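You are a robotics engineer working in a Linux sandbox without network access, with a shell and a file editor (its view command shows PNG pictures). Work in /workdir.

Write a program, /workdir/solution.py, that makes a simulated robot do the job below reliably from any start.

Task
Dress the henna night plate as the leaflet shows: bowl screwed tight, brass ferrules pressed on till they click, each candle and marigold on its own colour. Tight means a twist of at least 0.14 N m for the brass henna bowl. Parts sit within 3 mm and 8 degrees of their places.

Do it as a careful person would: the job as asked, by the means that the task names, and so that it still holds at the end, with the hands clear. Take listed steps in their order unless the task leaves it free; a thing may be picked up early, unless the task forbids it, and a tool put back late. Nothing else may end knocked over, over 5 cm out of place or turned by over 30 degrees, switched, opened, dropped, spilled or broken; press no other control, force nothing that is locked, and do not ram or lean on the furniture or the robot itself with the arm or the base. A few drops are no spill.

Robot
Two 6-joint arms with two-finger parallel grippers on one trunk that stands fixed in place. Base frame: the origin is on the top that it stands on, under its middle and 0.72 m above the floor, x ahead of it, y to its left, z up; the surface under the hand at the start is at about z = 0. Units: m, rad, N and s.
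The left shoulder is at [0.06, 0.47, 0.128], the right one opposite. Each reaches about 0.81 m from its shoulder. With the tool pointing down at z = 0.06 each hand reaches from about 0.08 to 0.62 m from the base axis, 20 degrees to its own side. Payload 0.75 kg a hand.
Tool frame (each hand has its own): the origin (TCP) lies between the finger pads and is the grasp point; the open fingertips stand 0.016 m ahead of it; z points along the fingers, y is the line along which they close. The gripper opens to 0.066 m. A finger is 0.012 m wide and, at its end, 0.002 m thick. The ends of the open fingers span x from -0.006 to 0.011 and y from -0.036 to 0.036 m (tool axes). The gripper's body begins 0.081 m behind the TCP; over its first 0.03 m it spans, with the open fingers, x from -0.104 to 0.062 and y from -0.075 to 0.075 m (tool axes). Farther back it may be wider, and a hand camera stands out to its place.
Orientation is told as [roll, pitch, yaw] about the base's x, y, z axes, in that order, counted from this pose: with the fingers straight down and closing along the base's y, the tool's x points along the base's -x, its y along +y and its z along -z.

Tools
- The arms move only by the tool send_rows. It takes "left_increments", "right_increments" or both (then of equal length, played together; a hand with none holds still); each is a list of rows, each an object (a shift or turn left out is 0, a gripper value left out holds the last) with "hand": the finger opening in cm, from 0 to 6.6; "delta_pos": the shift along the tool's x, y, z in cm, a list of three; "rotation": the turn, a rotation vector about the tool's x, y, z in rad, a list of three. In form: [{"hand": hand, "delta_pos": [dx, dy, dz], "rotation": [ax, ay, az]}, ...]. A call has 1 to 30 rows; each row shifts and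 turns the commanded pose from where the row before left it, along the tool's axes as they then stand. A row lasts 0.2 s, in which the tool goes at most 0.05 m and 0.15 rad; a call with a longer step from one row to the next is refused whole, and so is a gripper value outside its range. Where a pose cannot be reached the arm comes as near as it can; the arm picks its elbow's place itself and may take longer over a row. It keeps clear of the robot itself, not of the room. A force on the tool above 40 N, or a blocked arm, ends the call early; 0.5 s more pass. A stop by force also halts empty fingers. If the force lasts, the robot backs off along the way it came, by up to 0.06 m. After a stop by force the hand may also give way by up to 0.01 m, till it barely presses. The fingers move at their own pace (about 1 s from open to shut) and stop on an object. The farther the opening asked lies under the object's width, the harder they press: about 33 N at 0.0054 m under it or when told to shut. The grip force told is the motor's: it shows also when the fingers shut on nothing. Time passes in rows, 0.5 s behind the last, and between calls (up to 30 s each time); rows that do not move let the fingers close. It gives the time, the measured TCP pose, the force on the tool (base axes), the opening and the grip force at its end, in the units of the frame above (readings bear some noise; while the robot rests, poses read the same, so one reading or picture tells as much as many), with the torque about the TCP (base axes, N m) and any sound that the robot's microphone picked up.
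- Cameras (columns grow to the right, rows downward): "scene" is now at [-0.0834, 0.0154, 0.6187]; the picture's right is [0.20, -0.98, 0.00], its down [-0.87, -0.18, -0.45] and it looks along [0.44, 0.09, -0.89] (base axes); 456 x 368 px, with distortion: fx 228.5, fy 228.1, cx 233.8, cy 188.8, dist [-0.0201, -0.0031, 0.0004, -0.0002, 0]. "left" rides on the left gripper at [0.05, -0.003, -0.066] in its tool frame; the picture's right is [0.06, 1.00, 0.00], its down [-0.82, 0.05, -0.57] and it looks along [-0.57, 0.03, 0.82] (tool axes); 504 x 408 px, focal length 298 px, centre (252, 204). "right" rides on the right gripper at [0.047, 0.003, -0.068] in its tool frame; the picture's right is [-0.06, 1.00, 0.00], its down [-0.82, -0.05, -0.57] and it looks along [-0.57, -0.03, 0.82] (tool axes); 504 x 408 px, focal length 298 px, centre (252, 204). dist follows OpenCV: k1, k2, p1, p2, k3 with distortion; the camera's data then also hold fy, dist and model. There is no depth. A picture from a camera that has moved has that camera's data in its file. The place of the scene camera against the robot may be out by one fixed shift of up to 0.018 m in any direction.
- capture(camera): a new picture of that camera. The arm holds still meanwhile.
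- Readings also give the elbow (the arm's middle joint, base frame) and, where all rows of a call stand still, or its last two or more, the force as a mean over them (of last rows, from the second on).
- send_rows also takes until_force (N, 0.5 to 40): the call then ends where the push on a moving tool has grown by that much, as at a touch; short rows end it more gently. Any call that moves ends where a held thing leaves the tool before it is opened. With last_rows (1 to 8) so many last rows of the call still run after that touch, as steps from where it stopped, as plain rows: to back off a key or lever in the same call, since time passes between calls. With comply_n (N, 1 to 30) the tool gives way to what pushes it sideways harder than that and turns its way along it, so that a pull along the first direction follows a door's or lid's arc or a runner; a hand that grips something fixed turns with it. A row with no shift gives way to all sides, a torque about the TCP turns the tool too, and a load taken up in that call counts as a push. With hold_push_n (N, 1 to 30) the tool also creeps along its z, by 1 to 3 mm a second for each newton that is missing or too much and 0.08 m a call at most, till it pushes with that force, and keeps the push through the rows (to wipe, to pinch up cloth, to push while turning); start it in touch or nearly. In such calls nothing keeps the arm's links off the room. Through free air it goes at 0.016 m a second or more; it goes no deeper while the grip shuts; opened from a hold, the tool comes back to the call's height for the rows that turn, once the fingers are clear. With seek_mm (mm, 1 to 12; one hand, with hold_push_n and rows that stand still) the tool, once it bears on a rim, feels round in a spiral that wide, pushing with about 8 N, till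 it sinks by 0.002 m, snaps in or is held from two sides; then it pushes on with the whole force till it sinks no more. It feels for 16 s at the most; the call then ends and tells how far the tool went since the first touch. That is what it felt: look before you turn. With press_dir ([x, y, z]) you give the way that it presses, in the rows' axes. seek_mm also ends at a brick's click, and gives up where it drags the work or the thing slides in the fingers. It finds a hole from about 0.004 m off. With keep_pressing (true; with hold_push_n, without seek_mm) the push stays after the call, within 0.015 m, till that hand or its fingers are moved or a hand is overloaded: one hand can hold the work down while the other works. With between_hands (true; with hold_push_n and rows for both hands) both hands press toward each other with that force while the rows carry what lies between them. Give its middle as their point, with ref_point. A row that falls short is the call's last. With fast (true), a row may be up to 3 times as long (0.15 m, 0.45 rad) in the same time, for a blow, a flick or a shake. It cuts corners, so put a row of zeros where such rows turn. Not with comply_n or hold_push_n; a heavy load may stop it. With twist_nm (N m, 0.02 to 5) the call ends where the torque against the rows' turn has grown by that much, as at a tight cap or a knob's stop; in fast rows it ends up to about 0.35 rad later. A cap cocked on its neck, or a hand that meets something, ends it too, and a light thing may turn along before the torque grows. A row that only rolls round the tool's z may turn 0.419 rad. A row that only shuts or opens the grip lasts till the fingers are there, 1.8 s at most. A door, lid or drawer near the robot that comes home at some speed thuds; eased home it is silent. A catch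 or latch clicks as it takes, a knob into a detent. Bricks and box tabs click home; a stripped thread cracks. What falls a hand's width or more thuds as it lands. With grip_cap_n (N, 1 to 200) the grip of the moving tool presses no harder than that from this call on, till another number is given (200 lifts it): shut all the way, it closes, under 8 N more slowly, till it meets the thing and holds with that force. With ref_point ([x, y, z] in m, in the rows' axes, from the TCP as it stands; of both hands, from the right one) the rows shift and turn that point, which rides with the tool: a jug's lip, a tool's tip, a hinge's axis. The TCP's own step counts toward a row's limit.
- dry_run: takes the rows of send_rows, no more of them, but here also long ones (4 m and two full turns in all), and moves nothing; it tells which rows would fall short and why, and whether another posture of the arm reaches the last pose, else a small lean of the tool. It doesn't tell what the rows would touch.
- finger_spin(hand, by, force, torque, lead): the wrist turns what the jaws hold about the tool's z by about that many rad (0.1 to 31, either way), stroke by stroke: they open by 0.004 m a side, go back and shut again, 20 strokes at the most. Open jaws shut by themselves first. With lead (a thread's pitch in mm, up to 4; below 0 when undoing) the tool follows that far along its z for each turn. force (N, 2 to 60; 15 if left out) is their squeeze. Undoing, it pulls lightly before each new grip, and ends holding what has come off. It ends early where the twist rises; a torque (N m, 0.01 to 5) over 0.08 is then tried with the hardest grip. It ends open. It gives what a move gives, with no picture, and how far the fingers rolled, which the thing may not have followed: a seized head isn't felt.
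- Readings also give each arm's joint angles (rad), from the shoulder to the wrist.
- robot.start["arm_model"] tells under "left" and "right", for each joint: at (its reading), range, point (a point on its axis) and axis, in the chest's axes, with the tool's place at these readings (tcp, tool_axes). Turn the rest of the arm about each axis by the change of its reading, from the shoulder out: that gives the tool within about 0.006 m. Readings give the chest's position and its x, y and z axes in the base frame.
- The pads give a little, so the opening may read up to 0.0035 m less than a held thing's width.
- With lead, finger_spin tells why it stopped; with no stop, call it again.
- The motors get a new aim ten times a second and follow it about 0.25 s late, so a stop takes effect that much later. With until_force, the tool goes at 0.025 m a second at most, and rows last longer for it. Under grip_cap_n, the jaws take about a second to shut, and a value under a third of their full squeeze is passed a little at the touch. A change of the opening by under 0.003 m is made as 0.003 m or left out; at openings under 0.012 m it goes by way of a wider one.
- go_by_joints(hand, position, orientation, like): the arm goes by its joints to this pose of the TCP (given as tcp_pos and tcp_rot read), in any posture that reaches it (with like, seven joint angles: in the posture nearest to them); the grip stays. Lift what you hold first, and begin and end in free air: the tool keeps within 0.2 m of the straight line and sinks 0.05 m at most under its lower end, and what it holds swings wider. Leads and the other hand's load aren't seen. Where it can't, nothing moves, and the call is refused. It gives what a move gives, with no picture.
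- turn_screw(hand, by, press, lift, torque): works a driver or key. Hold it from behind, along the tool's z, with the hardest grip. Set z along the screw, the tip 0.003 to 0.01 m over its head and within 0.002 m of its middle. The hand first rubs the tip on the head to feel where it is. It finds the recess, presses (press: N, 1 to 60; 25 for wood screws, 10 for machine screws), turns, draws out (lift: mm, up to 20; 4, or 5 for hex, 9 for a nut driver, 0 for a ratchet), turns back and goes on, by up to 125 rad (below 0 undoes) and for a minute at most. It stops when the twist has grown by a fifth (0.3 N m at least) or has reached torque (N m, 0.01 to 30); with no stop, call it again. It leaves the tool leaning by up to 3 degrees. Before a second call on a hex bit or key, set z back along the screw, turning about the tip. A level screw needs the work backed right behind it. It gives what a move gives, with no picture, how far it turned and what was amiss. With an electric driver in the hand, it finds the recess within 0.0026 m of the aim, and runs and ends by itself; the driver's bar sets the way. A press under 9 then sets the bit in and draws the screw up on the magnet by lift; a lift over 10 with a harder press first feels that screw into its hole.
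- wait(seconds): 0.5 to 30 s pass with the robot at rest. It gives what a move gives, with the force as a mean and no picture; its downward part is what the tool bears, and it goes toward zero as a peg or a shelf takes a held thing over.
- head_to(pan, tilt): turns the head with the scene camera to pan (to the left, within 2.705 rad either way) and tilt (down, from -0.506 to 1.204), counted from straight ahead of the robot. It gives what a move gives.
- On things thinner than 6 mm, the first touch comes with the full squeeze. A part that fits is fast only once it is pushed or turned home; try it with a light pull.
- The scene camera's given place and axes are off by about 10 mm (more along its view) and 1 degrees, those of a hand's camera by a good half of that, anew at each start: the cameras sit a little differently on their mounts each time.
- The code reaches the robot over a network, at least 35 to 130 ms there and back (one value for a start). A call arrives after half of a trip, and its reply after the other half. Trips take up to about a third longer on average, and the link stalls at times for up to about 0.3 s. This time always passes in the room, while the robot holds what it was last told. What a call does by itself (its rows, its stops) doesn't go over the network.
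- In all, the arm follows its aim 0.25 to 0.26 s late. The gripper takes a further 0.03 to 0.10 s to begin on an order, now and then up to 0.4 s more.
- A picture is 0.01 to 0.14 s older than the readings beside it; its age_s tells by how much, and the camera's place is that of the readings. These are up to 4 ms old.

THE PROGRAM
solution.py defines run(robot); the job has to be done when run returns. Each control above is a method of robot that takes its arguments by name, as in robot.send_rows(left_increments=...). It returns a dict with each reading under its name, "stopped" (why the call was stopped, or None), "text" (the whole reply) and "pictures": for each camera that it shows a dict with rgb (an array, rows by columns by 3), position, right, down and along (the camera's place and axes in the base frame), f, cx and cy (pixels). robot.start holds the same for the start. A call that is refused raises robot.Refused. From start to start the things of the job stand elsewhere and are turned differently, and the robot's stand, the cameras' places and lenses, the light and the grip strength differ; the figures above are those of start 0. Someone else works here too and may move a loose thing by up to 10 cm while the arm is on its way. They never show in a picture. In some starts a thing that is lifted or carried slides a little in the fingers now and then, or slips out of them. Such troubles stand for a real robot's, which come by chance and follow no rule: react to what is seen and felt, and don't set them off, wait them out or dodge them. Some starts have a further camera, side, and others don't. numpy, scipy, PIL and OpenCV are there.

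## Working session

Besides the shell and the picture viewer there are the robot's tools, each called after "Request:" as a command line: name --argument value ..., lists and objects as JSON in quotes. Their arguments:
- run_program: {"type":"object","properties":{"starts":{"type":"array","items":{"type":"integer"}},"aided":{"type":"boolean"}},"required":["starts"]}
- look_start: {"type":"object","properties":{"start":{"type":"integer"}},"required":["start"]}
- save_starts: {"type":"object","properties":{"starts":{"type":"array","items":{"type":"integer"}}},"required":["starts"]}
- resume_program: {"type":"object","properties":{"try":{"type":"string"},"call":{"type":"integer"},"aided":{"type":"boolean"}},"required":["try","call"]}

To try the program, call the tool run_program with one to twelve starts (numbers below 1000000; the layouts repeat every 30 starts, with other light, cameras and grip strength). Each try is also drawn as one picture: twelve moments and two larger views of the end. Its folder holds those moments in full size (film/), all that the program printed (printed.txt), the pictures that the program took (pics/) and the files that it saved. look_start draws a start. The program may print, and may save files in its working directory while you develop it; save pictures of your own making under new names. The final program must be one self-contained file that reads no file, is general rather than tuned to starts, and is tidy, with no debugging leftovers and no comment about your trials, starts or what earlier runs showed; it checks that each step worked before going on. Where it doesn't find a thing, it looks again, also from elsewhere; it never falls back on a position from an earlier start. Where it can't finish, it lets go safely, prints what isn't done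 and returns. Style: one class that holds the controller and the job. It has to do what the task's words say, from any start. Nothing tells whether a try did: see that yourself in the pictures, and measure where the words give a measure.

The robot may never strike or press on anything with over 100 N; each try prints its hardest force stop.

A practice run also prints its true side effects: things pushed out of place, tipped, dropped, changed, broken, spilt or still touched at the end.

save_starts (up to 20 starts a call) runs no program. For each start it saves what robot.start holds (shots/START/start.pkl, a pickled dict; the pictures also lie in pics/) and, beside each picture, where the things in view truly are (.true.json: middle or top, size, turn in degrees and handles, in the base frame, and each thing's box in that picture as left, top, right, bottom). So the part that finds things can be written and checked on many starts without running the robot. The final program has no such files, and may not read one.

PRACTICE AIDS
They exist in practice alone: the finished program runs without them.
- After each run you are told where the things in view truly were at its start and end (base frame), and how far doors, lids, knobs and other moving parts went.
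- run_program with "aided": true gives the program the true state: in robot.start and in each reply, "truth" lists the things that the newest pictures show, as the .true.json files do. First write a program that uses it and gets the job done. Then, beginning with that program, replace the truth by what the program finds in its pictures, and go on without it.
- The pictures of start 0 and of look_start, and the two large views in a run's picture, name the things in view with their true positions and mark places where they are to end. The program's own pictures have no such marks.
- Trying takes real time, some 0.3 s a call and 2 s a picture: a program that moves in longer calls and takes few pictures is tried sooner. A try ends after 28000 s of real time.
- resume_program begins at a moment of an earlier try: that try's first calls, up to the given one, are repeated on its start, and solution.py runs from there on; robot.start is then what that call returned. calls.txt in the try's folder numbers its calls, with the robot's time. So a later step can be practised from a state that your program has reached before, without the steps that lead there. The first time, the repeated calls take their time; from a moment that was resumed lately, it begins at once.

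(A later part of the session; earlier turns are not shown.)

```bash
cd /workdir && cat dev/src/10_arm.py dev/src/20_see.py
```

```text
    # ------------------------------------------------------------------ kinematics

    @staticmethod
    def chain(side, q):
        """Tool pose, elbow, wrist and the six joint axes of an ideal arm."""
        sign = HANDED[side]
        waist = rz(sign * q[0])
        upper = waist @ ry(q[1])
        fore = upper @ ry(q[2] - np.pi / 2)
        rolled = fore @ rx(sign * q[3])
        hand = rolled @ ry(q[4]) @ rx(sign * q[5])
        elbow = SHOULDER[side] + upper @ UPPER_ARM
        wrist = elbow + FOREARM * fore[:, 0]
        axes = np.array([sign * UP, waist[:, 1], waist[:, 1], sign * fore[:, 0], rolled[:, 1], sign * hand[:, 0]])
        return frame(wrist + HAND * hand[:, 0], hand @ AHEAD), elbow, wrist, axes

    @staticmethod
    def unchain(side, pose):
        """Joint angles of an ideal arm, elbow up; None beyond its reach."""
        sign, upper = HANDED[side], np.linalg.norm(UPPER_ARM)
        wrist = pose[:3, 3] - HAND * pose[:3, 2] - SHOULDER[side]
        span = np.linalg.norm(wrist)
        if not 0.05 < span < upper + FOREARM:
            return None
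        heading, crank = np.arctan2(wrist[1], wrist[0]), np.arctan2(UPPER_ARM[0], UPPER_ARM[2])
        shoulder = np.arccos(wrist[2] / span) - crank - np.arccos((upper**2 + span**2 - FOREARM**2) / (2 * upper * span))
        elbow = np.pi + crank - np.arccos((upper**2 + FOREARM**2 - span**2) / (2 * upper * FOREARM))
        m = (rz(heading) @ ry(shoulder + elbow - np.pi / 2)).T @ pose[:3, :3] @ AHEAD.T
        return np.array([sign * heading, shoulder, elbow, sign * np.arctan2(m[1, 0], -m[2, 0]),
                         np.arccos(np.clip(m[0, 0], -1, 1)), sign * np.arctan2(m[0, 1], m[0, 2])])

    def tool(self, side, q=None):
        """Where the tool truly is at these readings (by default the present ones)."""
        arm = self.arm[side]
        return arm.base @ self.chain(side, (self.joints(side) if q is None else q) + arm.offset)[0]

    def solve(self, side, pose):
        """Readings that truly put the tool at the pose; None outside the arm's working range."""
        arm = self.arm[side]
        q = self.unchain(side, inverse(arm.base) @ pose)
        if q is None:
            return None
        q -= arm.offset
        return q if np.all(q > JOINT_LOW) and np.all(q < JOINT_HIGH) else None

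    def weight_torques(self, side, q):
        """What the arm's own weight asks of each joint (N m)."""
        tool, elbow, wrist, axes = self.chain(side, q)
        centres = np.array([0.3 * SHOULDER[side] + 0.7 * elbow, 0.4 * elbow + 0.6 * wrist,
                            carry(tool, np.array([-0.017, 0.0, -0.1]))])
        moments = np.cross(centres, -UP) * np.array([[7.8], [7.2], [7.0]])
        pivots = np.cross([SHOULDER[side], elbow, wrist], -UP) * np.array([[22.0], [14.2], [7.0]])
        about = [moments[i:].sum(0) - pivots[i] for i in range(3)]
        return np.einsum("ij,ij->i", axes, [about[0], about[0], about[1], about[2], about[2], about[2]])

    def give(self, side, q):
        """How far each joint yields for each newton with which the tool pushes straight down."""
        tool, elbow, wrist, axes = self.chain(side, q)
        levers = tool[:3, 3] - np.array([SHOULDER[side]] * 2 + [elbow] + [wrist] * 3)
        return SAG * np.einsum("ij,ij->i", axes, np.cross(levers, -UP))

    # ------------------------------------------------------------------ motion

    def call(self, name, **arguments):
        try:
            self.reply = getattr(self.robot, name)(**arguments)
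        except self.robot.Refused as refusal:
            raise NoWay(f"the robot refused a move: {refusal}") from refusal
        if self.last is not None and self.last.kind == "ferrule" and re.search("heard:.*(snap|click)", self.reply["text"]):
            self.last.clicked = True
        return self.reply

    def joints(self, side):
        """Joint angles as the motors read them."""
        axes = Rotation.from_euler("xyz", self.reply[side + "_tcp_rot"]).as_matrix() @ DOWN
        return self.unchain(side, frame(self.reply[side + "_tcp_pos"], axes))

    def jump(self, side, q):
        """Go to joint angles by the robot's own planner, which also pins down the commanded pose."""
        pose = self.chain(side, q)[0]
        rot = Rotation.from_matrix(pose[:3, :3] @ DOWN).as_euler("xyz")
        self.call("go_by_joints", hand=side, position=pose[:3, 3].tolist(), orientation=rot.tolist(),
                  like=np.insert(q, 2, 0.0).tolist())
        self.arm[side].command = self.joints(side) if self.reply["stopped"] else np.array(q, float)
        return self.reply["stopped"]

    def send(self, side, commands, swing=0.14, **options):
        """Play commanded joint angles as rows that turn by `swing` at most. Returns why it stopped early, or None."""
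        rows, ends = [], []
        last = self.arm[side].command
        for command in commands:
            a, b = self.chain(side, last)[0], self.chain(side, command)[0]
            step = inverse(a) @ b
            angle = max(np.linalg.norm(turn_of(step[:3, :3])), abs(command[5] - last[5]) - np.abs(command - last)[:5].sum())
            count = int(max(np.linalg.norm(step[:3, 3]) / 0.045, angle / swing)) + 1
            for i in range(1, count + 1):
                ends.append(last + (command - last) * i / count)
                b = self.chain(side, ends[-1])[0]
                step = inverse(a) @ b
                rows.append({"delta_pos": (100 * step[:3, 3]).tolist(), "rotation": turn_of(step[:3, :3]).tolist()})
                a = b
            last = command
        for i in range(0, len(rows), 30):
            self.call("send_rows", **{side + "_increments": rows[i:i + 30]}, **options)
            if self.reply["stopped"]:
                self.arm[side].command = self.joints(side)
                return self.reply["stopped"]
            self.arm[side].command = ends[:i + 30][-1]
        return None

    def lead(self, side, q, rising):
        """How far the command has to lie beyond the angles q for joints that are rising or falling."""
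        load = self.weight_torques(side, q)
        stick = STICK + STICK_PER_LOAD * np.abs(load)
        learnt = self.arm[side].lead
        return np.where(rising, stick + learnt[1], learnt[0] - stick) - SAG * load

    def follow(self, side, path, touching=False, fine=False):
        """Lead the joints along a path in spite of their friction, of which each move in free air teaches more.

        A `fine` move is a short one that goes by the joints, which ends more exactly than rows do.
        """
        arm = self.arm[side]
        now = self.joints(side)
        command, commands, run = arm.command, [], np.zeros(6)
        for q in path:
            step = q - now
            moving = np.abs(step) > 6e-4
            command = np.where(moving, q + self.lead(side, q, step > 0), command)
            run = np.where(moving, np.where(run * step > 0, run, 0) + step, run)
            now = np.where(moving, q, now)
            commands.append(command)
        stopped = self.jump(side, command) if fine else self.send(side, commands)
        if stopped:
            raise Trouble(stopped)
        reached = self.joints(side)
        for j in () if touching else np.flatnonzero(np.abs(run) > 0.0015):
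            arm.lead[int(run[j] > 0), j] += np.clip((0.5 if fine else 0.2) * (now[j] - reached[j]), -0.003, 0.003)

    def line_path(self, side, start, goal, pace=0.02):
        """Waypoints on the straight line between two true poses; None if it leaves the working range."""
        shift, twist = goal[:3, 3] - start[:3, 3], turn_of(start[:3, :3].T @ goal[:3, :3])
        path = [self.solve(side, frame(start[:3, 3] + s * shift, start[:3, :3] @ turn(s * twist)))
                for s in self.eased(max(np.linalg.norm(shift) / pace, np.linalg.norm(twist) / 0.1))]
        return None if any(q is None for q in path) else path

    def slide(self, side, goal, pace=0.02, **options):
        """Move the tool straight to a true pose."""
        path = self.line_path(side, self.tool(side), goal, pace)
        if path is None:
            raise NoWay("a straight move leaves the arm's reach")
        self.follow(side, path, **options)

    def nudge(self, side, goal, touching=False):
        """A short, exact move of the tool to a true pose."""
        q = self.solve(side, goal)
        if q is None:
            raise NoWay("the pose is out of the arm's reach")
        self.follow(side, [q], touching, fine=True)

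    def settle(self, side, goal, within=0.0008, tries=4):
        """Correct what friction left between the tool, or the foot of what it holds, and the goal; height counts less."""
        held = self.arm[side].held
        point = np.zeros(3) if held is None else held.in_hand[:3, 3]
        for _ in range(tries):
            tool = self.tool(side)
            miss = (carry(tool, point) - carry(goal, point)) * [1, 1, 0.4]
            if np.linalg.norm(miss) < within and np.linalg.norm(turn_of(goal[:3, :3].T @ tool[:3, :3])) < 0.012:
                break
            self.nudge(side, goal)

    def roll(self, side, angle, swing, **options):
        """Turn the tool about its own axis, clockwise seen from behind. Returns why it stopped early, or None."""
        return self.send(side, [self.arm[side].command + HANDED[side] * angle * np.eye(6)[5]], swing, **options)

    def grip(self, side, opening, force=200):
        """Open or shut the fingers; returns the opening they came to."""
        self.call("send_rows", **{side + "_increments": [{"hand": 100 * opening}]}, grip_cap_n=force)
        return self.reply[side + "_opening"]

    def open(self, side, opening):
        if abs(self.reply[side + "_opening"] - opening) > 0.003:
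            self.grip(side, opening)

    def swing_path(self, side, start, goal, pace=0.04):
        """Waypoints on the straight line in joint space, easing out at the end."""
        tips = [self.chain(side, start + s * (goal - start))[0] for s in np.linspace(0, 1, 5)]
        length = sum(np.linalg.norm(b[:3, 3] - a[:3, 3]) for a, b in zip(tips, tips[1:]))
        angle = sum(np.linalg.norm(turn_of(a[:3, :3].T @ b[:3, :3])) for a, b in zip(tips, tips[1:]))
        return [start + s * (goal - start) for s in self.eased(max(length / pace, angle / 0.13))]

    @staticmethod
    def eased(steps):
        """Fractions of a way that takes about `steps` full steps, with gentle first and last ones."""
        sizes = np.ones(max(int(np.ceil(steps)), 1))
        if steps > 0.4:
            sizes = np.r_[0.5, sizes[1:], 0.5, 0.15]
        return np.cumsum(sizes) / sizes.sum()

    # ------------------------------------------------------------------ pictures

    def look(self, side):
        """A picture from a hand's camera, with the camera's true pose."""
        picture = self.robot.capture(camera=side)["pictures"][side]
        return self.make_view(side, picture, self.joints(side), self.reply[side + "_opening"])

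    def make_view(self, side, picture, q, opening):
        arm = self.arm[side]
        rgb = np.asarray(picture["rgb"], np.float32)
        smooth = cv2.GaussianBlur(rgb, (0, 0), 1.0)
        if arm.white is None:
            pale = smooth[(smooth.min(2) > 0.55 * smooth.max(2)) & (smooth.max(2) > 90) & (smooth.max(2) < 245)]
            if len(pale) > 5000:
                arm.white = np.median(pale / pale.mean(1, keepdims=True), 0).astype(np.float32)
        white = np.ones(3, np.float32) if arm.white is None else arm.white
        tool = self.tool(side, q)
        view = SimpleNamespace(side=side, q=q, tool=tool, pose=tool @ arm.mount, opening=opening, rgb=rgb / white,
                               focal=picture["f"], centre=np.array([picture["cx"], picture["cy"]]))
        view.hue, view.saturation, view.value = cv2.split(cv2.cvtColor(smooth / white, cv2.COLOR_RGB2HSV))
        view.free, view.colours, view.telling = ~self.fingers_in(view), {}, {}
        return view

    def paint(self, image, view, points, value=1):
        """Fill in the convex thing that has these corners."""
        ahead = (points - view.pose[:3, 3]) @ view.pose[:3, 2] > 0.005
        if ahead.any():
            pixels = np.clip(self.project(view, points[ahead]), -2e4, 2e4)
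            cv2.fillConvexPoly(image, cv2.convexHull((16 * pixels).astype(np.int32)), value, shift=4)

    def fingers_in(self, view):
        """Mask of the fingers: the dark pixels about where the fingers have to be."""
        near = np.zeros(view.value.shape, np.uint8)
        for sign in (-1, 1):
            self.paint(near, view, carry(view.tool, (FINGER_CORNERS + [0, view.opening / 2, 0]) * [1, sign, 1]))
        dark = view.value < 1.7 * np.median(view.value[near > 0]) + 25
        return (cv2.dilate(near, np.ones((25, 25))) > 0) & dark & (view.saturation * view.value < 40)

    @staticmethod
    def project(view, points):
        """Pixels of points given in the base frame."""
        seen = (points - view.pose[:3, 3]) @ view.pose[:3, :3]
        return seen[..., :2] / np.maximum(seen[..., 2:], 1e-3) * view.focal + view.centre

    @staticmethod
    def rays(view, pixels):
        """Directions, in the base frame, in which these pixels look."""
        flat = (np.asarray(pixels, float) - view.centre) / view.focal
        return np.concatenate([flat, np.ones_like(flat[..., :1])], -1) @ view.pose[:3, :3].T

    def on_level(self, view, pixels, height):
        """Where the rays of these pixels meet a level plane."""
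        rays = self.rays(view, pixels)
        return view.pose[:3, 3] + rays * (height - view.pose[2, 3]) / np.minimum(rays[..., 2:], -1e-3)

    @staticmethod
    def sample(image, pixels):
        """The image at fractional pixels; zero outside it."""
        where = np.asarray(pixels, np.float32).reshape(-1, pixels.shape[-2], 2)
        taken = cv2.remap(image.astype(np.float32, copy=False), where, None, cv2.INTER_LINEAR)
        return taken.reshape(pixels.shape[:-1] + image.shape[2:])

    @staticmethod
    def coloured(view, colour):
        """How much each pixel has of one of the job's colours, from 0 to 1."""
        if colour not in view.colours:
            low, high, saturation, value = HUES[colour]
            inside = (high - low) / 2 - np.abs((view.hue - (low + high) / 2 + 180) % 360 - 180)
            margin = np.minimum(np.minimum(inside / 6, (view.saturation - saturation) / 0.2), (value - view.value) / 40)
            view.colours[colour] = (np.clip(margin + 0.5, 0, 1) * view.free).astype(np.float32)
        return view.colours[colour]

    # ------------------------------------------------------------------ the plate

    def search_plate(self, view):
        """Rough pose of the plate from its yellow face and its flowers; None if it isn't in the picture."""
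        cell = 0.004
        xs, ys = np.arange(-0.1, 0.65, cell), np.arange(-0.4, 0.5, cell)
        pixels = self.project(view, np.stack(np.meshgrid(xs, ys, [FACE_HEIGHT], indexing="ij"), -1)[:, :, 0])

        def share(image, radius):
            disc = cv2.getStructuringElement(cv2.MORPH_ELLIPSE, (2 * int(radius / cell) + 1,) * 2).astype(np.float32)
            return cv2.filter2D(self.sample(image, pixels), -1, disc / disc.sum())

        flowers = {colour: share(self.coloured(view, colour), 0.017) for colour in set(FLOWER_COLOURS)}
        face = 6 * share(self.coloured(view, "yellow"), 0.11)
        best = (3.0, None)
        for yaw in np.radians(np.arange(0, 180, 3)):
            score = face.copy()
            for place, colour in zip(FLOWERS @ rz(yaw).T, FLOWER_COLOURS):
                score += np.roll(flowers[colour], -np.round(place[:2] / cell).astype(int), (0, 1))
            i, k = np.unravel_index(score.argmax(), score.shape)
            if score[i, k] > best[0]:
                best = (score[i, k], frame([xs[i], ys[k], FACE_HEIGHT], rz(yaw)))
        return best[1]

    def find_dots(self, view, plate):
        """For each ring, the painted dots that show, as points in the plane of `plate`."""
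        cell, half = 0.0005, 260
        steps = np.arange(-half, half + 1) * cell
        pixels = self.project(view, carry(plate, np.stack(np.meshgrid(steps, steps, [0.0], indexing="ij"), -1)[:, :, 0]))
        flat, free = self.sample(view.rgb, pixels), self.sample(view.free, pixels)
        found = []
        for _, radius, channel, sign in DOT_RINGS:
            size = int((radius + 0.0015) / cell)
            near = np.hypot(*np.mgrid[-size:size + 1, -size:size + 1]) * cell
            match = cv2.matchTemplate(flat[..., channel], (sign * np.tanh((radius - near) / 0.0007)).astype(np.float32),
                                      cv2.TM_CCOEFF_NORMED)
            peak = (match > 0.8) & (match >= cv2.dilate(match, np.ones((7, 7)))) & (free[size:-size, size:-size] > 0.5)
            i, k = np.nonzero(peak[1:-1, 1:-1])
            i, k = i + 1, k + 1
            fine = [(a - b) / (2 * (a + b - 2 * match[i, k]) - 1e-9)
                    for a, b in ((match[i - 1, k], match[i + 1, k]), (match[i, k - 1], match[i, k + 1]))]
            found.append(np.stack([i + fine[0] + size - half, k + fine[1] + size - half, 0 * i], -1) * cell)
        return found

    def fit_plate(self, view, guess, loose=False):
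        """The plate's pose as this picture shows it, from its dots; None if too few agree with the guess.

        Unless `loose`, the plate is taken to lie nearly level and at its height.
        """
        def pair(found, change, reach):
            model, seen = [], []
            for (ring, *_), dots in zip(DOT_RINGS, found):
                if len(dots):
                    gaps = np.linalg.norm(carry(change, ring)[:, None] - dots, axis=2)
                    model.append(ring[gaps.min(1) < reach])
                    seen.append(dots[gaps.argmin(1)[gaps.min(1) < reach]])
            return np.concatenate(model + [np.zeros((0, 3))]), np.concatenate(seen + [np.zeros((0, 3))])

        plate = guess
        spread = [0.02, 0.02, 0.02, 0.08, 0.08, 0.1] if loose else [0.01, 0.01, 0.001, 0.004, 0.004, 0.05]
        found = self.find_dots(view, guess)
        steps, first = np.arange(-0.012, 0.0121, 0.002), 2 if len(found[0]) + len(found[1]) >= 10 else 3
        change = max((frame([x, y, 0.0]) for x in steps for y in steps),
                     key=lambda c: len(pair(found[:first], c, 0.003)[0]) - 100 * np.linalg.norm(c[:3, 3]))
        for reach, rings in ((0.0035, first), (0.004, 3), (0.002, 3), (0.0008, 3)):
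            model, seen = pair(found[:rings], change, reach)
            if len(model) < 6:
                return None
            pixels = self.project(view, carry(plate, seen))
            step = fit(lambda x: (self.project(view, carry(nudged(guess, x), model)) - pixels).ravel() / 0.4, spread, 6, 4.0)
            plate, change = nudged(guess, step), np.eye(4)
            if reach > 0.001:
                found = self.find_dots(view, plate)
        misses = np.linalg.norm(self.project(view, carry(plate, model)) - pixels, axis=1)
        sizes = view.focal / np.linalg.norm(carry(plate, model) - view.pose[:3, 3], axis=1)
        view.dots = int((misses < np.maximum(0.7, 0.0005 * sizes)).sum())
        return plate if view.dots >= max(8, 0.75 * len(model)) and self.flowers_agree(view, plate) else None

    def flowers_agree(self, view, plate):
        """Whether the flowers fit this pose better than one that is turned by a dot of the outer ring."""
        disc = np.r_[0.012 * RING, 0.017 * RING]
        scores = [sum(self.sample(self.coloured(view, colour), self.project(view, carry(plate, (at + disc) @ rz(yaw).T))).sum()
                      for at, colour in zip(FLOWERS, FLOWER_COLOURS)) for yaw in np.radians([0, -7.5, 7.5])]
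        return scores[0] > max(10, *scores[1:])

    def see_plate(self, view, loose=False):
        """The plate's pose in this picture, looked for afresh if it isn't where it was; None if not seen."""
        plate = None if self.plate is None else self.fit_plate(view, self.levelled(self.plate), loose)
        if plate is None or view.dots < 12:
            guess = self.search_plate(view)
            if guess is not None and self.plate is not None and guess[:3, 0] @ self.plate[:3, 0] < 0:
                guess = guess @ frame([0, 0, 0], rz(np.pi))
            if guess is not None and (plate is None or np.linalg.norm(guess[:3, 3] - plate[:3, 3]) > 0.008):
                known, dots = plate, getattr(view, "dots", 0)
                plate = self.fit_plate(view, guess, loose)
                if plate is None or (known is not None and view.dots <= dots):
                    plate, view.dots = known, dots
        return plate

    @staticmethod
    def levelled(plate):
        return frame([plate[0, 3], plate[1, 3], FACE_HEIGHT], rz(np.arctan2(plate[1, 0], plate[0, 0])))

    def calibrate(self, sightings):
        """Fit joint offsets, camera mounts and arm bases to (side, readings, plate in the camera's frame).

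        Returns each sighting's miss in metres.
        """
        spread = np.r_[[0.007] * 3, [0.012] * 3, 0.02, 0.01, 0.01, 0.04, 0.04, 0.04, [0.001] * 3, 0.003, 0.003]
        guess = self.plate

        def residuals(x):
            self.plate = nudged(guess, np.r_[x[:3], 0, 0, x[3]])
            for side, y in zip(SIDES, x[4:].reshape(2, -1)):
                arm = self.arm[side]
                arm.mount, arm.offset = nudged(arm.told_mount, y[:6]), y[6:12]
                arm.base = frame(SHOULDER[side] + y[12:15], turn([y[15], y[16], 0])) @ frame(-SHOULDER[side])
            errors = [inverse(self.plate) @ self.tool(side, q) @ self.arm[side].mount @ seen for side, q, seen in sightings]
            return np.ravel([np.r_[e[:3, 3] / 0.0003, turn_of(e[:3, :3]) / 0.0015] for e in errors])

        misses = residuals(fit(residuals, np.r_[0.03, 0.03, 1e-5, 0.1, spread, spread], 4))
        return 0.0003 * np.linalg.norm(misses.reshape(-1, 6)[:, :3], axis=1)
```

```bash
cd /workdir && cat dev/src/22_part.py dev/src/24_find.py
```

```text
    # ------------------------------------------------------------------ a part in a picture

    def bare(self, kind, pose):
        """The part's profile without what is sunk into a block, a socket or a ferrule."""
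        profile, foot = SHAPES[kind].profile, pose[:3, 3]
        sunk = 0.0
        if kind in MOUTH_HEIGHT and pose[2, 2] > 0.97:
            if np.linalg.norm(carry(self.plate, FLOWERS)[:, :2] - foot[:2], axis=1).min() < 0.005:
                sunk = FACE_HEIGHT + MOUTH_HEIGHT[kind] - foot[2]
            elif kind == "candle" and self.on_block(foot):
                sunk = BLOCK_HEIGHT - foot[2]
        return np.maximum(profile, [0, np.clip(sunk, 0, profile[2, 1] - 1e-4)])

    def on_block(self, at):
        return any(np.abs(at - block)[:2].max() < BLOCK_SIZE / 2 for block in self.blocks)

    def draw(self, view, kind, pose):
        """An image that holds, where the part would show, the number of its piece plus one."""
        profile = self.bare(kind, pose)
        rings = self.project(view, carry(pose, profile[:, None, :1] * RING + profile[:, None, 1:] * UP))
        rings = (16 * np.clip(rings, -2000, 2000)).astype(np.int32)
        eye = (view.pose[:3, 3] - pose[:3, 3]) @ pose[:3, 2]
        image = np.zeros(view.value.shape, np.uint8)
        for i in np.argsort(-np.abs((profile[1:, 1] + profile[:-1, 1]) / 2 - eye), kind="stable"):
            cv2.fillConvexPoly(image, cv2.convexHull(rings[i:i + 2].reshape(-1, 2)), int(i) + 1, shift=4)
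        return image

    def match(self, view, part, pose):
        """The telling area in which the part would show, and how much of it has the right colours (both in pixels)."""
        image = self.draw(view, part.kind, pose)
        x, y, width, height = cv2.boundingRect(image)
        box = np.s_[y:y + height, x:x + width]
        pieces, area, right = image[box], 0, 0.0
        colours = np.array([None] + self.colours_of(part))
        for colour in set(colours[1:]):
            shown = (colours == colour)[pieces] & self.telling(view, colour)[box]
            area, right = area + shown.sum(), right + self.coloured(view, colour)[box][shown].sum()
        return area, right

    @staticmethod
    def colours_of(part):
        form = SHAPES[part.kind]
        return [form.painted.get(i, part.colour) for i in range(len(form.profile) - 1)]

    def outline(self, view, kind, pose):
        """Points of the part's outline in its own frame, and their outward normals in the picture."""
        profile = self.bare(kind, pose)
        eye = carry(inverse(pose), view.pose[:3, 3])
        (radii, heights), (widen, rise) = profile[:-1].T, np.diff(profile, axis=0).T
        ring = circle(64)
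        facing = rise[:, None] * (ring @ eye - radii[:, None]) - (widen * (eye[2] - heights))[:, None]
        i, k = np.nonzero(facing[:-1] * facing[1:] < 0)
        points, tangents = [ring[k] * radii[i + 1, None] + UP * heights[i + 1, None]], [np.cross(UP, ring[k])]
        for i in np.flatnonzero(rise > 0):
            cosine = (radii[i] + widen[i] / rise[i] * (eye[2] - heights[i])) / (np.hypot(*eye[:2]) + 1e-9)
            count = int(np.hypot(widen[i], rise[i]) / 0.0013) + 1
            for sign in (-1, 1) if abs(cosine) < 1 else ():
                out = rz(np.arctan2(eye[1], eye[0]) + sign * np.arccos(cosine))[:, 0]
                along = widen[i] * out + rise[i] * UP
                points.append(radii[i] * out + heights[i] * UP + (np.arange(count)[:, None] + 0.5) / count * along)
                tangents.append(np.tile(unit(along), (count, 1)))
        points, tangents = np.concatenate(points), np.concatenate(tangents)
        pixels = self.project(view, carry(pose, points))
        normals = (self.project(view, carry(pose, points + 1e-5 * tangents)) - pixels)[:, ::-1] * [1, -1]
        normals /= np.linalg.norm(normals, axis=1, keepdims=True) + 1e-12
        inside = self.sample(self.draw(view, kind, pose) > 0, pixels + np.array([-2, 2])[:, None, None] * normals) > 0.5
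        keep = inside[0] != inside[1]
        return points[keep], (normals * np.where(inside[0], 1, -1)[:, None])[keep]

    def edges(self, view, pose, points, normals, inside, reach):
        """Search along the normals for where the image `inside` falls off or, without one, for any sharp edge.

        Returns the points that are in sight, their normals, the pixels found and how clear each edge is.
        """
        if not len(points):
            return points, normals, normals, np.zeros(0)
        steps = np.arange(-reach - 3, reach + 3.1, 0.5)
        lines = self.project(view, carry(pose, points))[:, None] + steps[:, None] * normals[:, None]
        rgb, window = self.sample(view.rgb, lines), np.lib.stride_tricks.sliding_window_view
        slope = np.linalg.norm(rgb[:, 2:] - rgb[:, :-2], axis=2)[:, 4:-4]
        drop = (np.minimum(slope[:, 1:-1] / 15 - 0.6, 0.8) if inside is None
                else window(self.sample(inside, lines), 13, axis=1) @ np.r_[[0.2] * 5, 0, 0, 0, [-0.2] * 5])
        strength = (np.minimum(np.sqrt(slope), slope / 4)[:, 1:-1] * (0.25 + np.clip(drop, -0.24, 1))
                    * np.exp(-0.5 * (steps[6:-6] / reach) ** 2))
        peaks = (slope[:, 1:-1] >= slope[:, 2:]) & (slope[:, 1:-1] > slope[:, :-2])
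        i, k = np.arange(len(points)), (strength * peaks).argmax(1)
        a, b, c = (slope[i, k + d] for d in range(3))
        found = lines[i, k + 6] + 0.25 * np.clip((c - a) / (2 * b - a - c + 1e-6), -1, 1)[:, None] * normals
        clear = np.minimum(b / 15, 1) * np.clip(0.3 + 0.9 * drop[i, k], 0, 1) * peaks[i, k]
        seen = window(self.sample(view.free, lines), 13, axis=1)[i, k].min(1) > 0.9
        return points[seen], normals[seen], found[seen], clear[seen]

    def part_edges(self, view, part, pose, reach):
        """The edges of a part.

        From above, the bowl's wall mirrors the table, but the inside of its rim is clear. A candle in the hand
        is seen at so flat an angle that it loses its colour towards its edges.
        """
        if part.kind == "candle" and part is self.arm[view.side].held:
            return self.edges(view, pose, *self.outline(view, part.kind, pose), None, reach)
        top, found = carry(pose, SHAPES[part.kind].length * UP), []
        steep = unit(view.pose[:3, 3] - top) @ pose[:3, 2] if part.kind == "bowl" else 0.0
        if steep > 0.2:
            pixels = self.project(view, carry(pose, BOWL_RIM))
            normals = (np.roll(pixels, 1, 0) - np.roll(pixels, -1, 0))[:, ::-1] * [1, -1]
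            normals /= np.linalg.norm(normals, axis=1, keepdims=True) + 1e-12
            found.append(self.edges(view, pose, BOWL_RIM, normals, -1.5 * np.log(view.value + 5), reach))
        if steep < 0.75:
            inside = sum(self.coloured(view, colour) for colour in set(self.colours_of(part)) - {"henna"})
            found.append(self.edges(view, pose, *self.outline(view, part.kind, pose), inside, reach))
        return [np.concatenate(columns) for columns in zip(*found)]

    def fit_part(self, views, part, pose, prior, reaches=(8, 4, 2, 1.5)):
        """Move the part's outline onto its edges in the pictures.

        `prior` gives, for a pose, what else is known as misses in standard deviations. Returns the pose and the
        share of the visible outline that lies on an edge.
        """
        for reach in reaches:
            found = [(view, *self.part_edges(view, part, pose, reach)) for view in views]

            def misses(x):
                moved = nudged(pose, np.r_[x, 0])
                return np.concatenate([((self.project(view, carry(moved, points)) - pixels) * normals).sum(1)
                                       for view, points, normals, pixels, _ in found])

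            weights = np.concatenate([item[4] for item in found])
            step = np.zeros(5)
            for _ in range(2):
                trust = np.sqrt(weights / (1 + (misses(step) / (0.35 * reach)) ** 2)) / 1.5
                step = fit(lambda x: np.r_[trust * misses(x), prior(nudged(pose, np.r_[x, 0]))], [0.01] * 3 + [0.3] * 2, 2)
            on_edge = ((np.abs(misses(step)) < 1.2) * weights).sum() / (len(weights) + 10)
            pose = nudged(pose, np.r_[step, 0])
        return pose, on_edge

    def blemish(self, view, pose):
        """The sharpest change of colour down the lower end of a candle at this pose. True wax shows none."""
        eye = carry(inverse(pose), view.pose[:3, 3])
        front = SHAPES["candle"].radius * RING[np.arange(-3, 4)] @ rz(np.arctan2(eye[1], eye[0])).T
        rings = front + np.arange(0.002, 0.028, 0.001)[:, None, None] * UP
        colours = self.sample(view.rgb, self.project(view, carry(pose, rings))).mean(1)
        return np.linalg.norm(colours[2:] - colours[:-2], axis=1).max()

    @staticmethod
    def lowest(kind, pose):
        """Height of the part's lowest point."""
        radii, heights = SHAPES[kind].profile.T
        return pose[2, 3] + (heights * pose[2, 2] - radii * np.hypot(*pose[:2, 2])).min()

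    @staticmethod
    def middle(kind, pose):
        return pose[:3, 3] + SHAPES[kind].heart * pose[:3, 2]

    def resting(self, kind, at, tilt=0.0, heading=0.0):
        """The pose of a part that rests over the point `at`, its top tilted towards the heading."""
        pose = frame(at, rz(heading) @ ry(tilt))
        pose[:3, 3] -= SHAPES[kind].heart * pose[:3, 2]
        return shifted(pose, (at[2] - self.lowest(kind, pose)) * UP)

    # ------------------------------------------------------------------ finding things

    def telling(self, view, colour):
        """Mask of the pixels in which this colour would betray a part: not the fingers, the leaflet or like paint."""
        if colour not in view.telling:
            known = np.zeros(view.value.shape, np.uint8)
            if self.leaflet is not None and colour != "henna":
                corners = [[0, y, z] for y in np.linspace(-0.5, 0.5, 8) for z in np.linspace(0.04, 1, 6)]
                self.paint(known, view, carry(self.leaflet, np.array(corners) * (0, *LEAFLET_SIZE)))
            for place, painted in zip(FLOWERS, FLOWER_COLOURS):
                if painted in ALIKE[colour]:
                    self.paint(known, view, carry(self.plate, place + 0.022 * RING))
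                if painted in ("pink", "orange") and colour in ("brass", "orange"):
                    self.paint(known, view, carry(self.plate, place + np.r_[0.009 * RING, 0.009 * RING + 0.018 * UP]))
            for a, b in zip(RING, np.roll(RING, 1, 0)) if colour in ("brass", "orange") else ():
                self.paint(known, view, carry(self.plate, np.array([r * p + z * UP for p in (a, b) for r, z in RIM])))
            view.telling[colour] = view.free & (known == 0)
        return view.telling[colour]

    def mosaic(self, views, points, layers):
        """Sums over the pictures, at these points, of the images that `layers` gives for each."""
        total = 0
        for view in views:
            near = np.linalg.norm(points - view.pose[:3, 3], axis=-1) < 0.56
            total = total + self.sample(np.dstack(layers(view)), self.project(view, points)) * near[..., None]
        return np.moveaxis(total, -1, 0)

    def find_leaflet(self, views):
        """The leaflet's pose, from the printed plates on its white sheet."""
        rings = np.array([[[0, y + s * a * p[0], z + s * b * p[1]] for y, z, a, b in PRINTS for p in circle(8, 0.4)]
                          for s in (0.72, 1.22)])
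        best, steps = np.array([0.5, 0.08, 0.0]), np.array([0.008, 0.008, 0.05])
        for counts in ((13, 32, 3), (3, 3, 3)):
            xs, ys, yaws = (b + s * np.arange(-n, n + 1) for b, s, n in zip(best, steps, counts))
            places = np.array([[x, y, 0] for x in xs for y in ys])
            scores = []
            for yaw in yaws:
                points = places[:, None] + (rings @ (rz(yaw) @ ry(LEAFLET_LEAN)).T)[:, None]
                colour, seen = self.mosaic(views, points, lambda v: [np.minimum(v.saturation, 0.55) * v.free, v.free])
                mean = colour / (seen + 1e-3)
                scores.append(((mean[0] - mean[1]) * np.minimum(seen.min(0), 2)).mean(1))
            i, k = np.unravel_index(np.argmax(scores), np.shape(scores))
            best, steps = np.r_[places[k, :2], yaws[i]], steps / 3
        return frame([*best[:2], 0], rz(best[2]) @ ry(LEAFLET_LEAN)) if np.max(scores) > 0.2 else None

    def find_blocks(self, views):
        """The middles of the two wooden blocks, from their edges against the paler table."""
        colour, seen = self.mosaic(views, TABLE + BLOCK_HEIGHT * UP, lambda v: [np.minimum(v.saturation, 0.5) * v.free, v.free])
        mean, half = colour / (seen + 1e-3), round(BLOCK_SIZE / CELL / 2)
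        sides = []
        for axis, size in ((0, (2 * half - 3, 3)), (1, (3, 2 * half - 3))):
            strip = cv2.blur(mean, size)
            sides += [np.roll(strip, s * (half - 2), axis) - np.roll(strip, s * (half + 4), axis) for s in (-1, 1)]
        score = np.sort(np.clip(sides, -0.1, 0.25), 0)[:3].mean(0) + 0.2 * np.mean(sides, 0)
        score[(np.linalg.norm(TABLE - self.plate[:3, 3], axis=2) < PLATE_RADIUS + 0.04) | (TABLE[..., 0] > 0.5)
              | (cv2.erode(seen, np.ones((2 * half, 2 * half))) < 0.5)] = 0
        blocks = []
        while len(blocks) < 2 and score.max() > 0.08:
            blocks.append(TABLE.reshape(-1, 3)[score.argmax()])
            score[np.abs(TABLE - blocks[-1]).max(2) < BLOCK_SIZE] = 0
        return blocks

    def spots(self, views, part, near=None, within=0.0):
        """Points of the table over which the pictures agree on a patch of the part's colours, likeliest first."""
        form, colours = SHAPES[part.kind], set(self.colours_of(part))

        def layers(view):
            telling = self.telling(view, part.colour)
            return [sum(self.coloured(view, colour) for colour in these) * telling
                    for these in (colours, colours - {"stem"})] + [telling]

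        size = 2 * round(0.75 * form.radius / CELL) + 1
        disc = cv2.getStructuringElement(cv2.MORPH_ELLIPSE, (size, size)).astype(np.float32)
        found = []
        for height in (form.heart, form.radius) if part.kind == "candle" else (form.heart,):
            every, own, seen = (cv2.filter2D(x, -1, disc / disc.sum()) for x in self.mosaic(views, TABLE + height * UP, layers))
            share = cv2.GaussianBlur(np.minimum(every, 4 * own) / (seen + 0.3), (0, 0), 1.0)
            peak = (share > 0.3) & (share >= cv2.dilate(share, np.ones((7, 7))))
            if near is not None:
                peak &= np.linalg.norm((TABLE - near)[..., :2], axis=2) < within
            found += zip(share[peak], TABLE[peak])
        return [at for _, at in sorted(found, key=lambda item: -item[0])]

    def floor(self, kind, at):
        """Height of what a part rests on at this point."""
        if np.linalg.norm(at[:2] - self.plate[:2, 3]) < PLATE_RADIUS - 0.01:
            placed = any(np.linalg.norm((self.seat(place)[:3, 3] - at)[:2]) < 0.007 for place in PLACES if place.kind == kind)
            return FACE_HEIGHT + placed * BOTTOM[kind]
        return BLOCK_HEIGHT if kind != "candle" and self.on_block(at) else 0.0

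    def recognise(self, views, part, at):
        """The pose near `at` in which the part fits the pictures best, and how well it does (0 to 1)."""
        form = SHAPES[part.kind]
        at = np.r_[at[:2], self.floor(part.kind, at)]
        standing = self.resting(part.kind, at)

        def worth(view):
            ahead = (at - view.pose[:3, 3]) @ view.pose[:3, 2] > 0.05
            return self.match(view, part, standing)[0] if ahead else 0

        views = [view for area, view in sorted(zip(map(worth, views), views), key=lambda item: -item[0]) if area > 60]
        views = [view for view in views if view.side == views[0].side][:3]
        if not views:
            return standing, 0.0

        def gain(pose):
            return sum(2 * right - area for area, right in (self.match(view, part, pose) for view in views))

        fits = []
        for tilt in form.rests:
            lying = 0.1 < tilt < 3.1
            guesses = [self.resting(part.kind, at, tilt, heading) for heading in np.arange(12 if lying else 1) * np.pi / 6]

            def prior(pose):
                leaning = np.arccos(np.clip(pose[2, 2], -1, 1)) - tilt if lying else pose[:2, 2]
                loose = lying and part.kind == "marigold"
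                return np.r_[(self.lowest(part.kind, pose) - at[2]) / 0.002, leaning / (0.1 if loose else 0.015)]

            for guess in sorted(guesses, key=gain)[-TRIES[part.kind]:]:
                pose, on_edge = self.fit_part(views, part, guess, prior, (12, 9, 6, 3, 1.5))
                area, right = np.sum([self.match(view, part, pose) for view in views], 0)
                fits.append((2 * right - area + (on_edge + (0 if tilt else 0.05)) * area, pose, on_edge * right / (area + 1)))
        _, pose, quality = max(fits, key=lambda item: item[0])
        return pose, quality

    def openness(self, view, pose):
        """Evidence that a ferrule's wide mouth is at its top (above 0) rather than at its foot (below 0)."""
        length = SHAPES["ferrule"].length
        top = (view.pose[:3, 3] - pose[:3, 3]) @ pose[:3, 2] > length / 2
        end, sign = pose[:3, 3] + top * length * pose[:3, 2], 1 if top else -1
        offset = view.pose[:3, 3] - end
        across = 0.018 * view.focal * sign * (offset @ pose[:3, 2]) / (offset @ offset)
        pixels = self.project(view, end + np.array([0.0015, 0.0062, 0.012])[:, None, None] * (RING @ pose[:3, :3].T))
        if across < 9 or self.sample(view.free, pixels).mean() < 0.9:
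            return 0.0
        middle, between, rim = np.log(np.median(self.sample(view.value, pixels), axis=1) + 5)
        return sign * np.clip((rim - between) - (between - middle), -0.6, 0.6) * min(across / 20, 1)
```

```bash
cd /workdir && cat dev/src/30_room.py dev/src/40_ready.py dev/src/44_survey.py dev/src/46_locate.py
```

```text
    # ------------------------------------------------------------------ keeping clear

    @staticmethod
    def fingers(opening):
        return np.concatenate([FINGER * [1, s, 1, 1] + [0, s * opening / 2, 0, 0] for s in (-1, 1)])

    def body(self, side, q, opening=OPEN, load=None):
        """Balls (x, y, z, radius) that fill the arm and what it holds."""
        arm = self.arm[side]
        tool, elbow, wrist, _ = self.chain(side, q + arm.offset)
        balls = np.concatenate([self.fingers(opening), GRIPPER] + ([] if load is None else [load]))
        forearm = [np.r_[wrist + s * (elbow - wrist), 0.04] for s in np.linspace(0, 1, 7)]
        crank = np.r_[SHOULDER[side] + rz(HANDED[side] * q[0]) @ ry(q[1]) @ (UPPER_ARM * UP), 0.04]
        balls = np.concatenate([np.c_[carry(tool, balls[:, :3]), balls[:, 3]], forearm, [crank]])
        return np.c_[carry(arm.base, balls[:, :3]), balls[:, 3]]

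    @staticmethod
    def part_balls(kind, pose):
        """Balls that fill a part."""
        balls = np.array(PART_BALLS[kind]) / 1000
        return np.c_[carry(pose, balls[:, :3]), balls[:, 3]]

    def room(self, side, without=None, alone=False):
        """What this arm has to keep clear of: rings (x, y, radius, half width, top), boxes and balls."""
        rings, boxes = list(FIXED_RINGS), list(FIXED_BOXES) + list(self.boxes.values())
        if self.plate is not None:
            rings.append((*self.plate[:2, 3], PLATE_RADIUS - 0.005, 0.006, RIM_HEIGHT))
            rings += [(*place[:2], 0, 0.007, RIM_HEIGHT) for place in carry(self.plate, FLOWERS[::2])]
        other = OTHER[side]
        balls = [MAST] + ([] if alone else [self.body(other, self.joints(other))])
        balls += [self.part_balls(part.kind, part.pose) for part in self.parts
                  if part.pose is not None and part is not without and part is not self.arm[side].held]
        return SimpleNamespace(rings=np.array(rings), boxes=[(inverse(pose), half) for pose, half in boxes],
                               balls=np.concatenate(balls))

    @staticmethod
    def gaps(room, balls):
        """Each ball's distance from the nearest thing in the room, the table left aside."""
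        def outside(overs):
            return np.linalg.norm(np.maximum(overs, 0), axis=-1) + np.minimum(overs.max(-1), 0)

        points, rings = balls[:, None, :3], room.rings
        across = np.abs(np.linalg.norm(points[..., :2] - rings[:, :2], axis=2) - rings[:, 2]) - rings[:, 3]
        gap = outside(np.stack([across, points[..., 2] - rings[:, 4]], -1)).min(1)
        gap = np.minimum(gap, (np.linalg.norm(points - room.balls[:, :3], axis=2) - room.balls[:, 3]).min(1))
        for into, half in room.boxes:
            gap = np.minimum(gap, outside(np.abs(carry(into, balls[:, :3])) - half))
        return gap - balls[:, 3]

    def clearances(self, room, side, q, opening=OPEN, load=None):
        """The arm's distance from the things in the room, and from the table."""
        balls = self.body(side, q, opening, load)
        return np.array([self.gaps(room, balls).min(), (balls[:, 2] - balls[:, 3]).min()])

    def route(self, side, goal, opening, load=None):
        """Corners, in joint space, of a free way from here to the goal. The margins taper towards its ends."""
        room, start = self.room(side), self.joints(side)
        ends = [self.clearances(room, side, q, opening, load) - 0.003 for q in (start, goal)]
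        tips = [self.tool(side, q)[:3, 3] for q in (start, goal)]

        def free(a, b, care=1.0):
            steps = int(self.apart(a, b) / 0.02 / care) + 2
            for s in sorted(np.linspace(0, 1, steps + 1)[1:], key=lambda s: abs(s - 0.5)):
                q = a + s * (b - a)
                tip = self.tool(side, q)[:3, 3]
                need = [end + care * np.array([0.15, 0.3]) * np.linalg.norm(tip - at) for end, at in zip(ends, tips)]
                if np.any(self.clearances(room, side, q, opening, load) < np.min(need + [care * np.array([0.02, 0.055])], 0)):
                    return False
            return True

        def raised(q, height):
            pose = self.tool(side, q)
            inward = unit((SHOULDER[side] - pose[:3, 3]) * [1, 1, 0])
            tries = (self.solve(side, shifted(pose, height * UP + pull * inward)) for pull in (0, 0.02, 0.05, 0.1, -0.05))
            return next((x for x in tries if x is not None), q)

        if free(start, goal):
            return [start, goal]
        for height in (0.025, 0.05, 0.1, 0.16):
            a, b = (raised(q, max(height + max(t[2] for t in tips) - tip[2], 0)) for q, tip in zip((start, goal), tips))
            if free(start, a) and free(b, goal) and free(a, b):
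                return [start, a, b, goal]
        corners = self.detour(side, start, goal, free) or self.detour(side, start, goal, lambda a, b: free(a, b, 0.5))
        if corners is None:
            raise NoWay("no free way for the arm")
        return corners

    @staticmethod
    def apart(a, b):
        """Roughly how far the hand goes between two postures."""
        return np.abs(b - a) @ [0.6, 0.6, 0.5, 0.25, 0.25, 0.12]

    def detour(self, side, start, goal, free):
        """Grow ways from both ends by random free steps till two meet, then cut corners; None if none do."""
        low, high = np.maximum(np.minimum(start, goal) - 0.5, JOINT_LOW), np.minimum(np.maximum(start, goal) + 0.5, JOINT_HIGH)
        flattest = max(self.tool(side, q)[2, 2] for q in (start, goal)) + 0.2
        trees = [[start]], [[goal]]
        for i in range(1500):
            aim = self.random.uniform(low, high)
            way = min(trees[i % 2], key=lambda way: self.apart(way[-1], aim))
            q = way[-1] + (aim - way[-1]) * min(self.random.uniform(0.04, 0.3) / self.apart(way[-1], aim), 1)
            if self.tool(side, q)[2, 2] > flattest or not free(way[-1], q):
                continue
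            trees[i % 2].append(way + [q])
            rest = min(trees[1 - i % 2], key=lambda way: self.apart(way[-1], q))
            if free(q, rest[-1]):
                whole = (way + [q] + rest[::-1])[::1 - 2 * (i % 2)]
                corners = [0]
                while corners[-1] < len(whole) - 1:
                    at = corners[-1]
                    corners.append(next(k for k in range(len(whole) - 1, at, -1) if k == at + 1 or free(whole[at], whole[k])))
                return [whole[k] for k in corners]
        return None

    def travel(self, side, goal):
        """Take the arm round everything to the joint angles `goal`."""
        held = self.arm[side].held
        load = None if held is None else self.part_balls(held.kind, held.in_hand)
        corners = self.route(side, goal, self.reply[side + "_opening"], load)
        pace = 0.04 if held is None else 0.022
        self.follow(side, [q for a, b in zip(corners, corners[1:]) for q in self.swing_path(side, a, b, pace)])

    def park(self, side):
        rest = self.solve(side, frame([0.28, -HANDED[side] * 0.42, 0.24], tool_axes(0.0)))
        if np.abs(self.joints(side) - rest).max() > 0.1:
            self.travel(side, rest)

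    def aim(self, side, target, axes, distance, sight=(-0.33, 0.0, 0.94)):
        """The tool's pose that shows the target, from that far off, below the fingers in the picture."""
        return frame(target - axes @ (distance * np.array(sight) + self.arm[side].mount[:3, 3]), axes)

    def viewpoints(self, side, target, distance):
        """Free postures that show the target from that far off; steep views and short ways come first."""
        room, now, found = self.room(side), self.joints(side), []
        bearing = np.arctan2(*(target - SHOULDER[side])[1::-1])
        for yaw in bearing + np.linspace(-2.4, 2.4, 9):
            for lean in (-0.3, 0.0, 0.25, 0.5):
                q = self.solve(side, self.aim(side, target, tool_axes(yaw, lean), distance))
                if q is not None and q[2] > 0.6 and self.clearances(room, side, q).min() > 0.015:
                    found.append((abs(lean + 0.1) + 0.15 * np.abs(q - now).sum(), q))
        return [q for _, q in sorted(found, key=lambda item: item[0])]

    # ------------------------------------------------------------------ getting ready

    def first_sight(self):
        """Find the plate before the arms are calibrated."""
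        for side, x, y in (("left", 0.29, 0.06), ("right", 0.29, 0.04), ("left", 0.2, 0.16), ("right", 0.36, -0.04)):
            self.park(OTHER[side])
            for view in self.visit(side, self.viewpoints(side, np.array([x, y, 0.0]), 0.36)[:1]):
                plate = self.see_plate(view, loose=True)
                if plate is not None:
                    self.plate = self.levelled(plate)
                    return
        raise Trouble("the plate is nowhere to be seen")

    def sight_plate(self, side, count=9):
        """Look at the plate in well spread postures; returns the sightings that `calibrate` takes."""
        self.park(OTHER[side])
        room, postures = self.room(side), []
        for yaw in HANDED[side] * 0.9 + np.linspace(-2.2, 2.2, 7):
            for tilt in np.r_[0.45 * circle(8), [[0, 0, 0]]]:
                for distance in (0.22, 0.34):
                    axes = turn(tilt) @ tool_axes(yaw, -0.1)
                    q = self.solve(side, self.aim(side, self.plate[:3, 3], axes, distance))
                    if q is not None and q[2] > 0.6 and self.clearances(room, side, q).min() > 0.03:
                        postures.append(q)
        scaled = np.array(postures) * [2, 2, 2, 1.5, 1.5, 0.5]
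        chosen = [int(np.argmax(scaled[:, 2]))]
        while len(chosen) < count:
            chosen.append(int(np.linalg.norm(scaled[:, None] - scaled[chosen], axis=2).min(1).argmax()))
        sightings = []
        for view in self.visit(side, sorted((postures[i] for i in chosen), key=lambda q: q[5])):
            plate = self.see_plate(view, loose=True)
            if plate is not None and view.dots >= 30:
                sightings.append((side, view.q, inverse(view.pose) @ plate))
        return sightings

    def get_ready(self):
        """Find the plate and calibrate both arms on it."""
        for side in SIDES:
            self.jump(side, self.solve(side, frame([0.28, -HANDED[side] * 0.42, 0.24], tool_axes(0.0))))
        for _ in range(3):
            self.first_sight()
            sightings = self.sight_plate("left") + self.sight_plate("right")
            if min(sum(s[0] == side for s in sightings) for side in SIDES) >= 6 and self.calibrate(sightings).max() < 0.0015:
                return
        raise Trouble("the arms could not be calibrated on the plate")

    # ------------------------------------------------------------------ surveying the table

    def in_sight(self, side, q, points):
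        """Which points the camera shows from near by, steeply and clear of the open fingers."""
        camera = self.tool(side, q) @ self.arm[side].mount
        offset = points - camera[:3, 3]
        seen, distance = offset @ camera[:3, :3], np.linalg.norm(offset, axis=1)
        u, v = (seen[:, :2] / np.maximum(seen[:, 2:], 1e-3)).T
        return ((np.abs(u) < 0.75) & (np.abs(v) < 0.6) & ((v < -0.3) | (np.abs(u) < 0.28))
                & (distance < 0.48) & (-offset[:, 2] > 0.65 * distance))

    def sweep(self, side, points, distance, most):
        """Pictures that show as many as may be of these points twice."""
        self.park(OTHER[side])
        self.open(side, OPEN)
        room, postures = self.room(side), []
        for target in self.random.choice(points, 500):
            axes = tool_axes(self.random.uniform(-np.pi, np.pi), self.random.uniform(-0.45, 0.35))
            q = self.solve(side, self.aim(side, target, axes, distance))
            if q is not None and q[2] > 0.6 and self.clearances(room, side, q).min() > 0.025:
                postures.append(q)
        shows = np.array([self.in_sight(side, q, points) for q in postures]).reshape(-1, len(points))
        eyes = np.array([carry(self.tool(side, q), self.arm[side].mount[:3, 3]) for q in postures])
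        need, chosen = np.full(len(points), 2), []
        while len(chosen) < most and len(postures) and (shows @ need**2).max() > 0.02 * len(points):
            best = (shows @ need**2).argmax()
            chosen.append(postures[best])
            need = np.maximum(need - shows[best], 0)
            shows[np.linalg.norm(eyes - eyes[best], axis=1) < 0.2 * distance] = False
        return self.visit(side, sorted(chosen, key=lambda q: q[5]))

    def visit(self, side, postures):
        """A picture in each of these postures that the arm can get to."""
        views = []
        for q in postures:
            try:
                self.travel(side, q)
            except NoWay:
                continue
            views.append(self.look(side))
        return views

    def sweep_table(self):
        """Pictures of the whole work place, each arm taking its own half."""
        points = TABLE[10:-20:8, 22:-18:8].reshape(-1, 3)
        for base in [np.zeros(3), *SHOULDER.values()]:
            points = points[np.linalg.norm((points - base)[:, :2], axis=1) > (0.12 if base.any() else 0.06)]
        return [view for side in SIDES
                for view in self.sweep(side, points[HANDED[side] * (points[:, 1] - 0.05) < 0.02], 0.35, 8)]

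    def assign(self, views, parts, near=None, within=0.0):
        """Give each of these like parts the pose of one that the pictures show and that isn't accounted for."""
        kind, found = parts[0].kind, []
        others = [self.middle(p.kind, p.pose) for p in self.parts if p.pose is not None and not any(p is x for x in parts)]
        spots = [at for at in self.spots(views, parts[0], near, within)
                 if all(np.linalg.norm((at - other)[:2]) > 0.012 for other in others)]
        for pose, quality in sorted((self.recognise(views, parts[0], at) for at in spots[:len(parts) + 6]), key=lambda f: -f[1]):
            middle = self.middle(kind, pose)
            if quality > SURE[kind] and all(np.linalg.norm(middle - other) > 0.016 for other in others):
                found.append(pose)
                others.append(middle)
        for part, pose in zip(parts, found + [None] * len(parts)):
            part.pose, part.mouth = pose, 0.0

    def survey(self):
        """Find the leaflet, the blocks and the parts; what doesn't show is looked for again from elsewhere."""
        self.parts = [SimpleNamespace(kind=kind, colour=colour, pose=None, place=None, in_hand=None, span=OPEN, mouth=0.0,
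                                      clicked=False, misses=0)
                      for kind, colour, count in PARTS for _ in range(count)]
        views = []
        for _ in range(3):
            views += self.sweep_table()
            self.leaflet, self.blocks = self.find_leaflet(views), self.find_blocks(views)
            for kind, colour, _ in PARTS:
                self.assign(views, [p for p in self.parts if (p.kind, p.colour) == (kind, colour)])
            if self.leaflet is not None and len(self.blocks) == 2 and all(p.pose is not None for p in self.parts):
                break
        if self.leaflet is not None:
            width, height = LEAFLET_SIZE
            self.boxes["leaflet"] = (self.leaflet @ frame([0.1, 0, height / 2]), np.array([0.1, width / 2, height / 2]) + 0.004)
        del self.boxes["table"]
        for i, block in enumerate(self.blocks):
            self.boxes[i] = (frame(block), np.array([BLOCK_SIZE / 2 + 0.003, BLOCK_SIZE / 2 + 0.003, BLOCK_HEIGHT]))

    # ------------------------------------------------------------------ finding one part again

    @staticmethod
    def nearer(at):
        return min(SIDES, key=lambda side: np.linalg.norm(at - SHOULDER[side]))

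    def close_views(self, side, part):
        """Slanting pictures of a part from near by and from two sides; those of a ferrule look into its ends."""
        self.park(OTHER[side])
        self.open(side, OPEN)
        middle, views = self.middle(part.kind, part.pose), []
        postures = self.viewpoints(side, middle, 0.17) + self.viewpoints(side, middle, 0.23)
        eyes = np.array([carry(self.tool(side, q), self.arm[side].mount[:3, 3]) for q in postures]).reshape(-1, 3)
        distances = np.linalg.norm(eyes - middle, axis=1)
        ways = (eyes - middle) / distances[:, None]
        worth = 0.8 * np.minimum(np.hypot(*ways.T[:2]), 0.55) - 3 * distances
        if part.kind == "ferrule":
            worth += np.abs(ways @ part.pose[:3, 2])
        while len(views) < 2 and np.isfinite(worth).any():
            best = np.argmax(worth - 0.07 * np.abs(np.array(postures) - self.joints(side)).sum(1))
            seen = self.visit(side, [postures[best]])
            worth[np.linalg.norm(ways - ways[best], axis=1) < (0.5 if seen else 0.01)] = -np.inf
            views += seen
        return views

    def inspect(self, part):
        """Measure a loose part from near by; False if it isn't there."""
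        at = self.middle(part.kind, part.pose)
        views = self.close_views(self.nearer(at), part)
        pose, quality = self.recognise(views, part, at)
        self.say("inspect", part.kind, part.colour, at, "->", self.middle(part.kind, pose), pose[:3, 2], "q %.2f" % quality, self.true(part.kind, at))
        if quality < SURE[part.kind]:
            self.assign(views, [part], at, 0.12)
            return False
        if part.kind == "ferrule":
            kept = pose[:3, 2] @ part.pose[:3, 2]
            evidence = sum(self.openness(view, pose) for view in views) + (abs(kept) > 0.9) * kept * part.mouth
            self.say("openness", np.round([self.openness(view, pose) for view in views], 2), round(evidence, 2))
            part.mouth = min(abs(evidence), 1.0)
            if evidence < 0:
                pose = pose @ frame(SHAPES["ferrule"].length * UP, DOWN)
        part.pose = pose
        return True

    def locate(self, part):
        """Make sure of a loose part's pose. One that has gone is looked for round about, then all over the table."""
        last = None if part.pose is None else self.middle(part.kind, part.pose)
        for attempt in range(5):
            if part.pose is None and last is not None and attempt < 2:
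                points = TABLE[::5, ::5].reshape(-1, 3)
                views = self.sweep(self.nearer(last), points[np.linalg.norm((points - last)[:, :2], axis=1) < 0.14], 0.28, 4)
                self.assign(views, [part], last, 0.2)
            if part.pose is None:
                self.assign(self.sweep_table(), [part])
            if part.pose is not None and self.inspect(part):
                return
        raise Trouble(f"the {part.colour} {part.kind} is nowhere to be seen")
```

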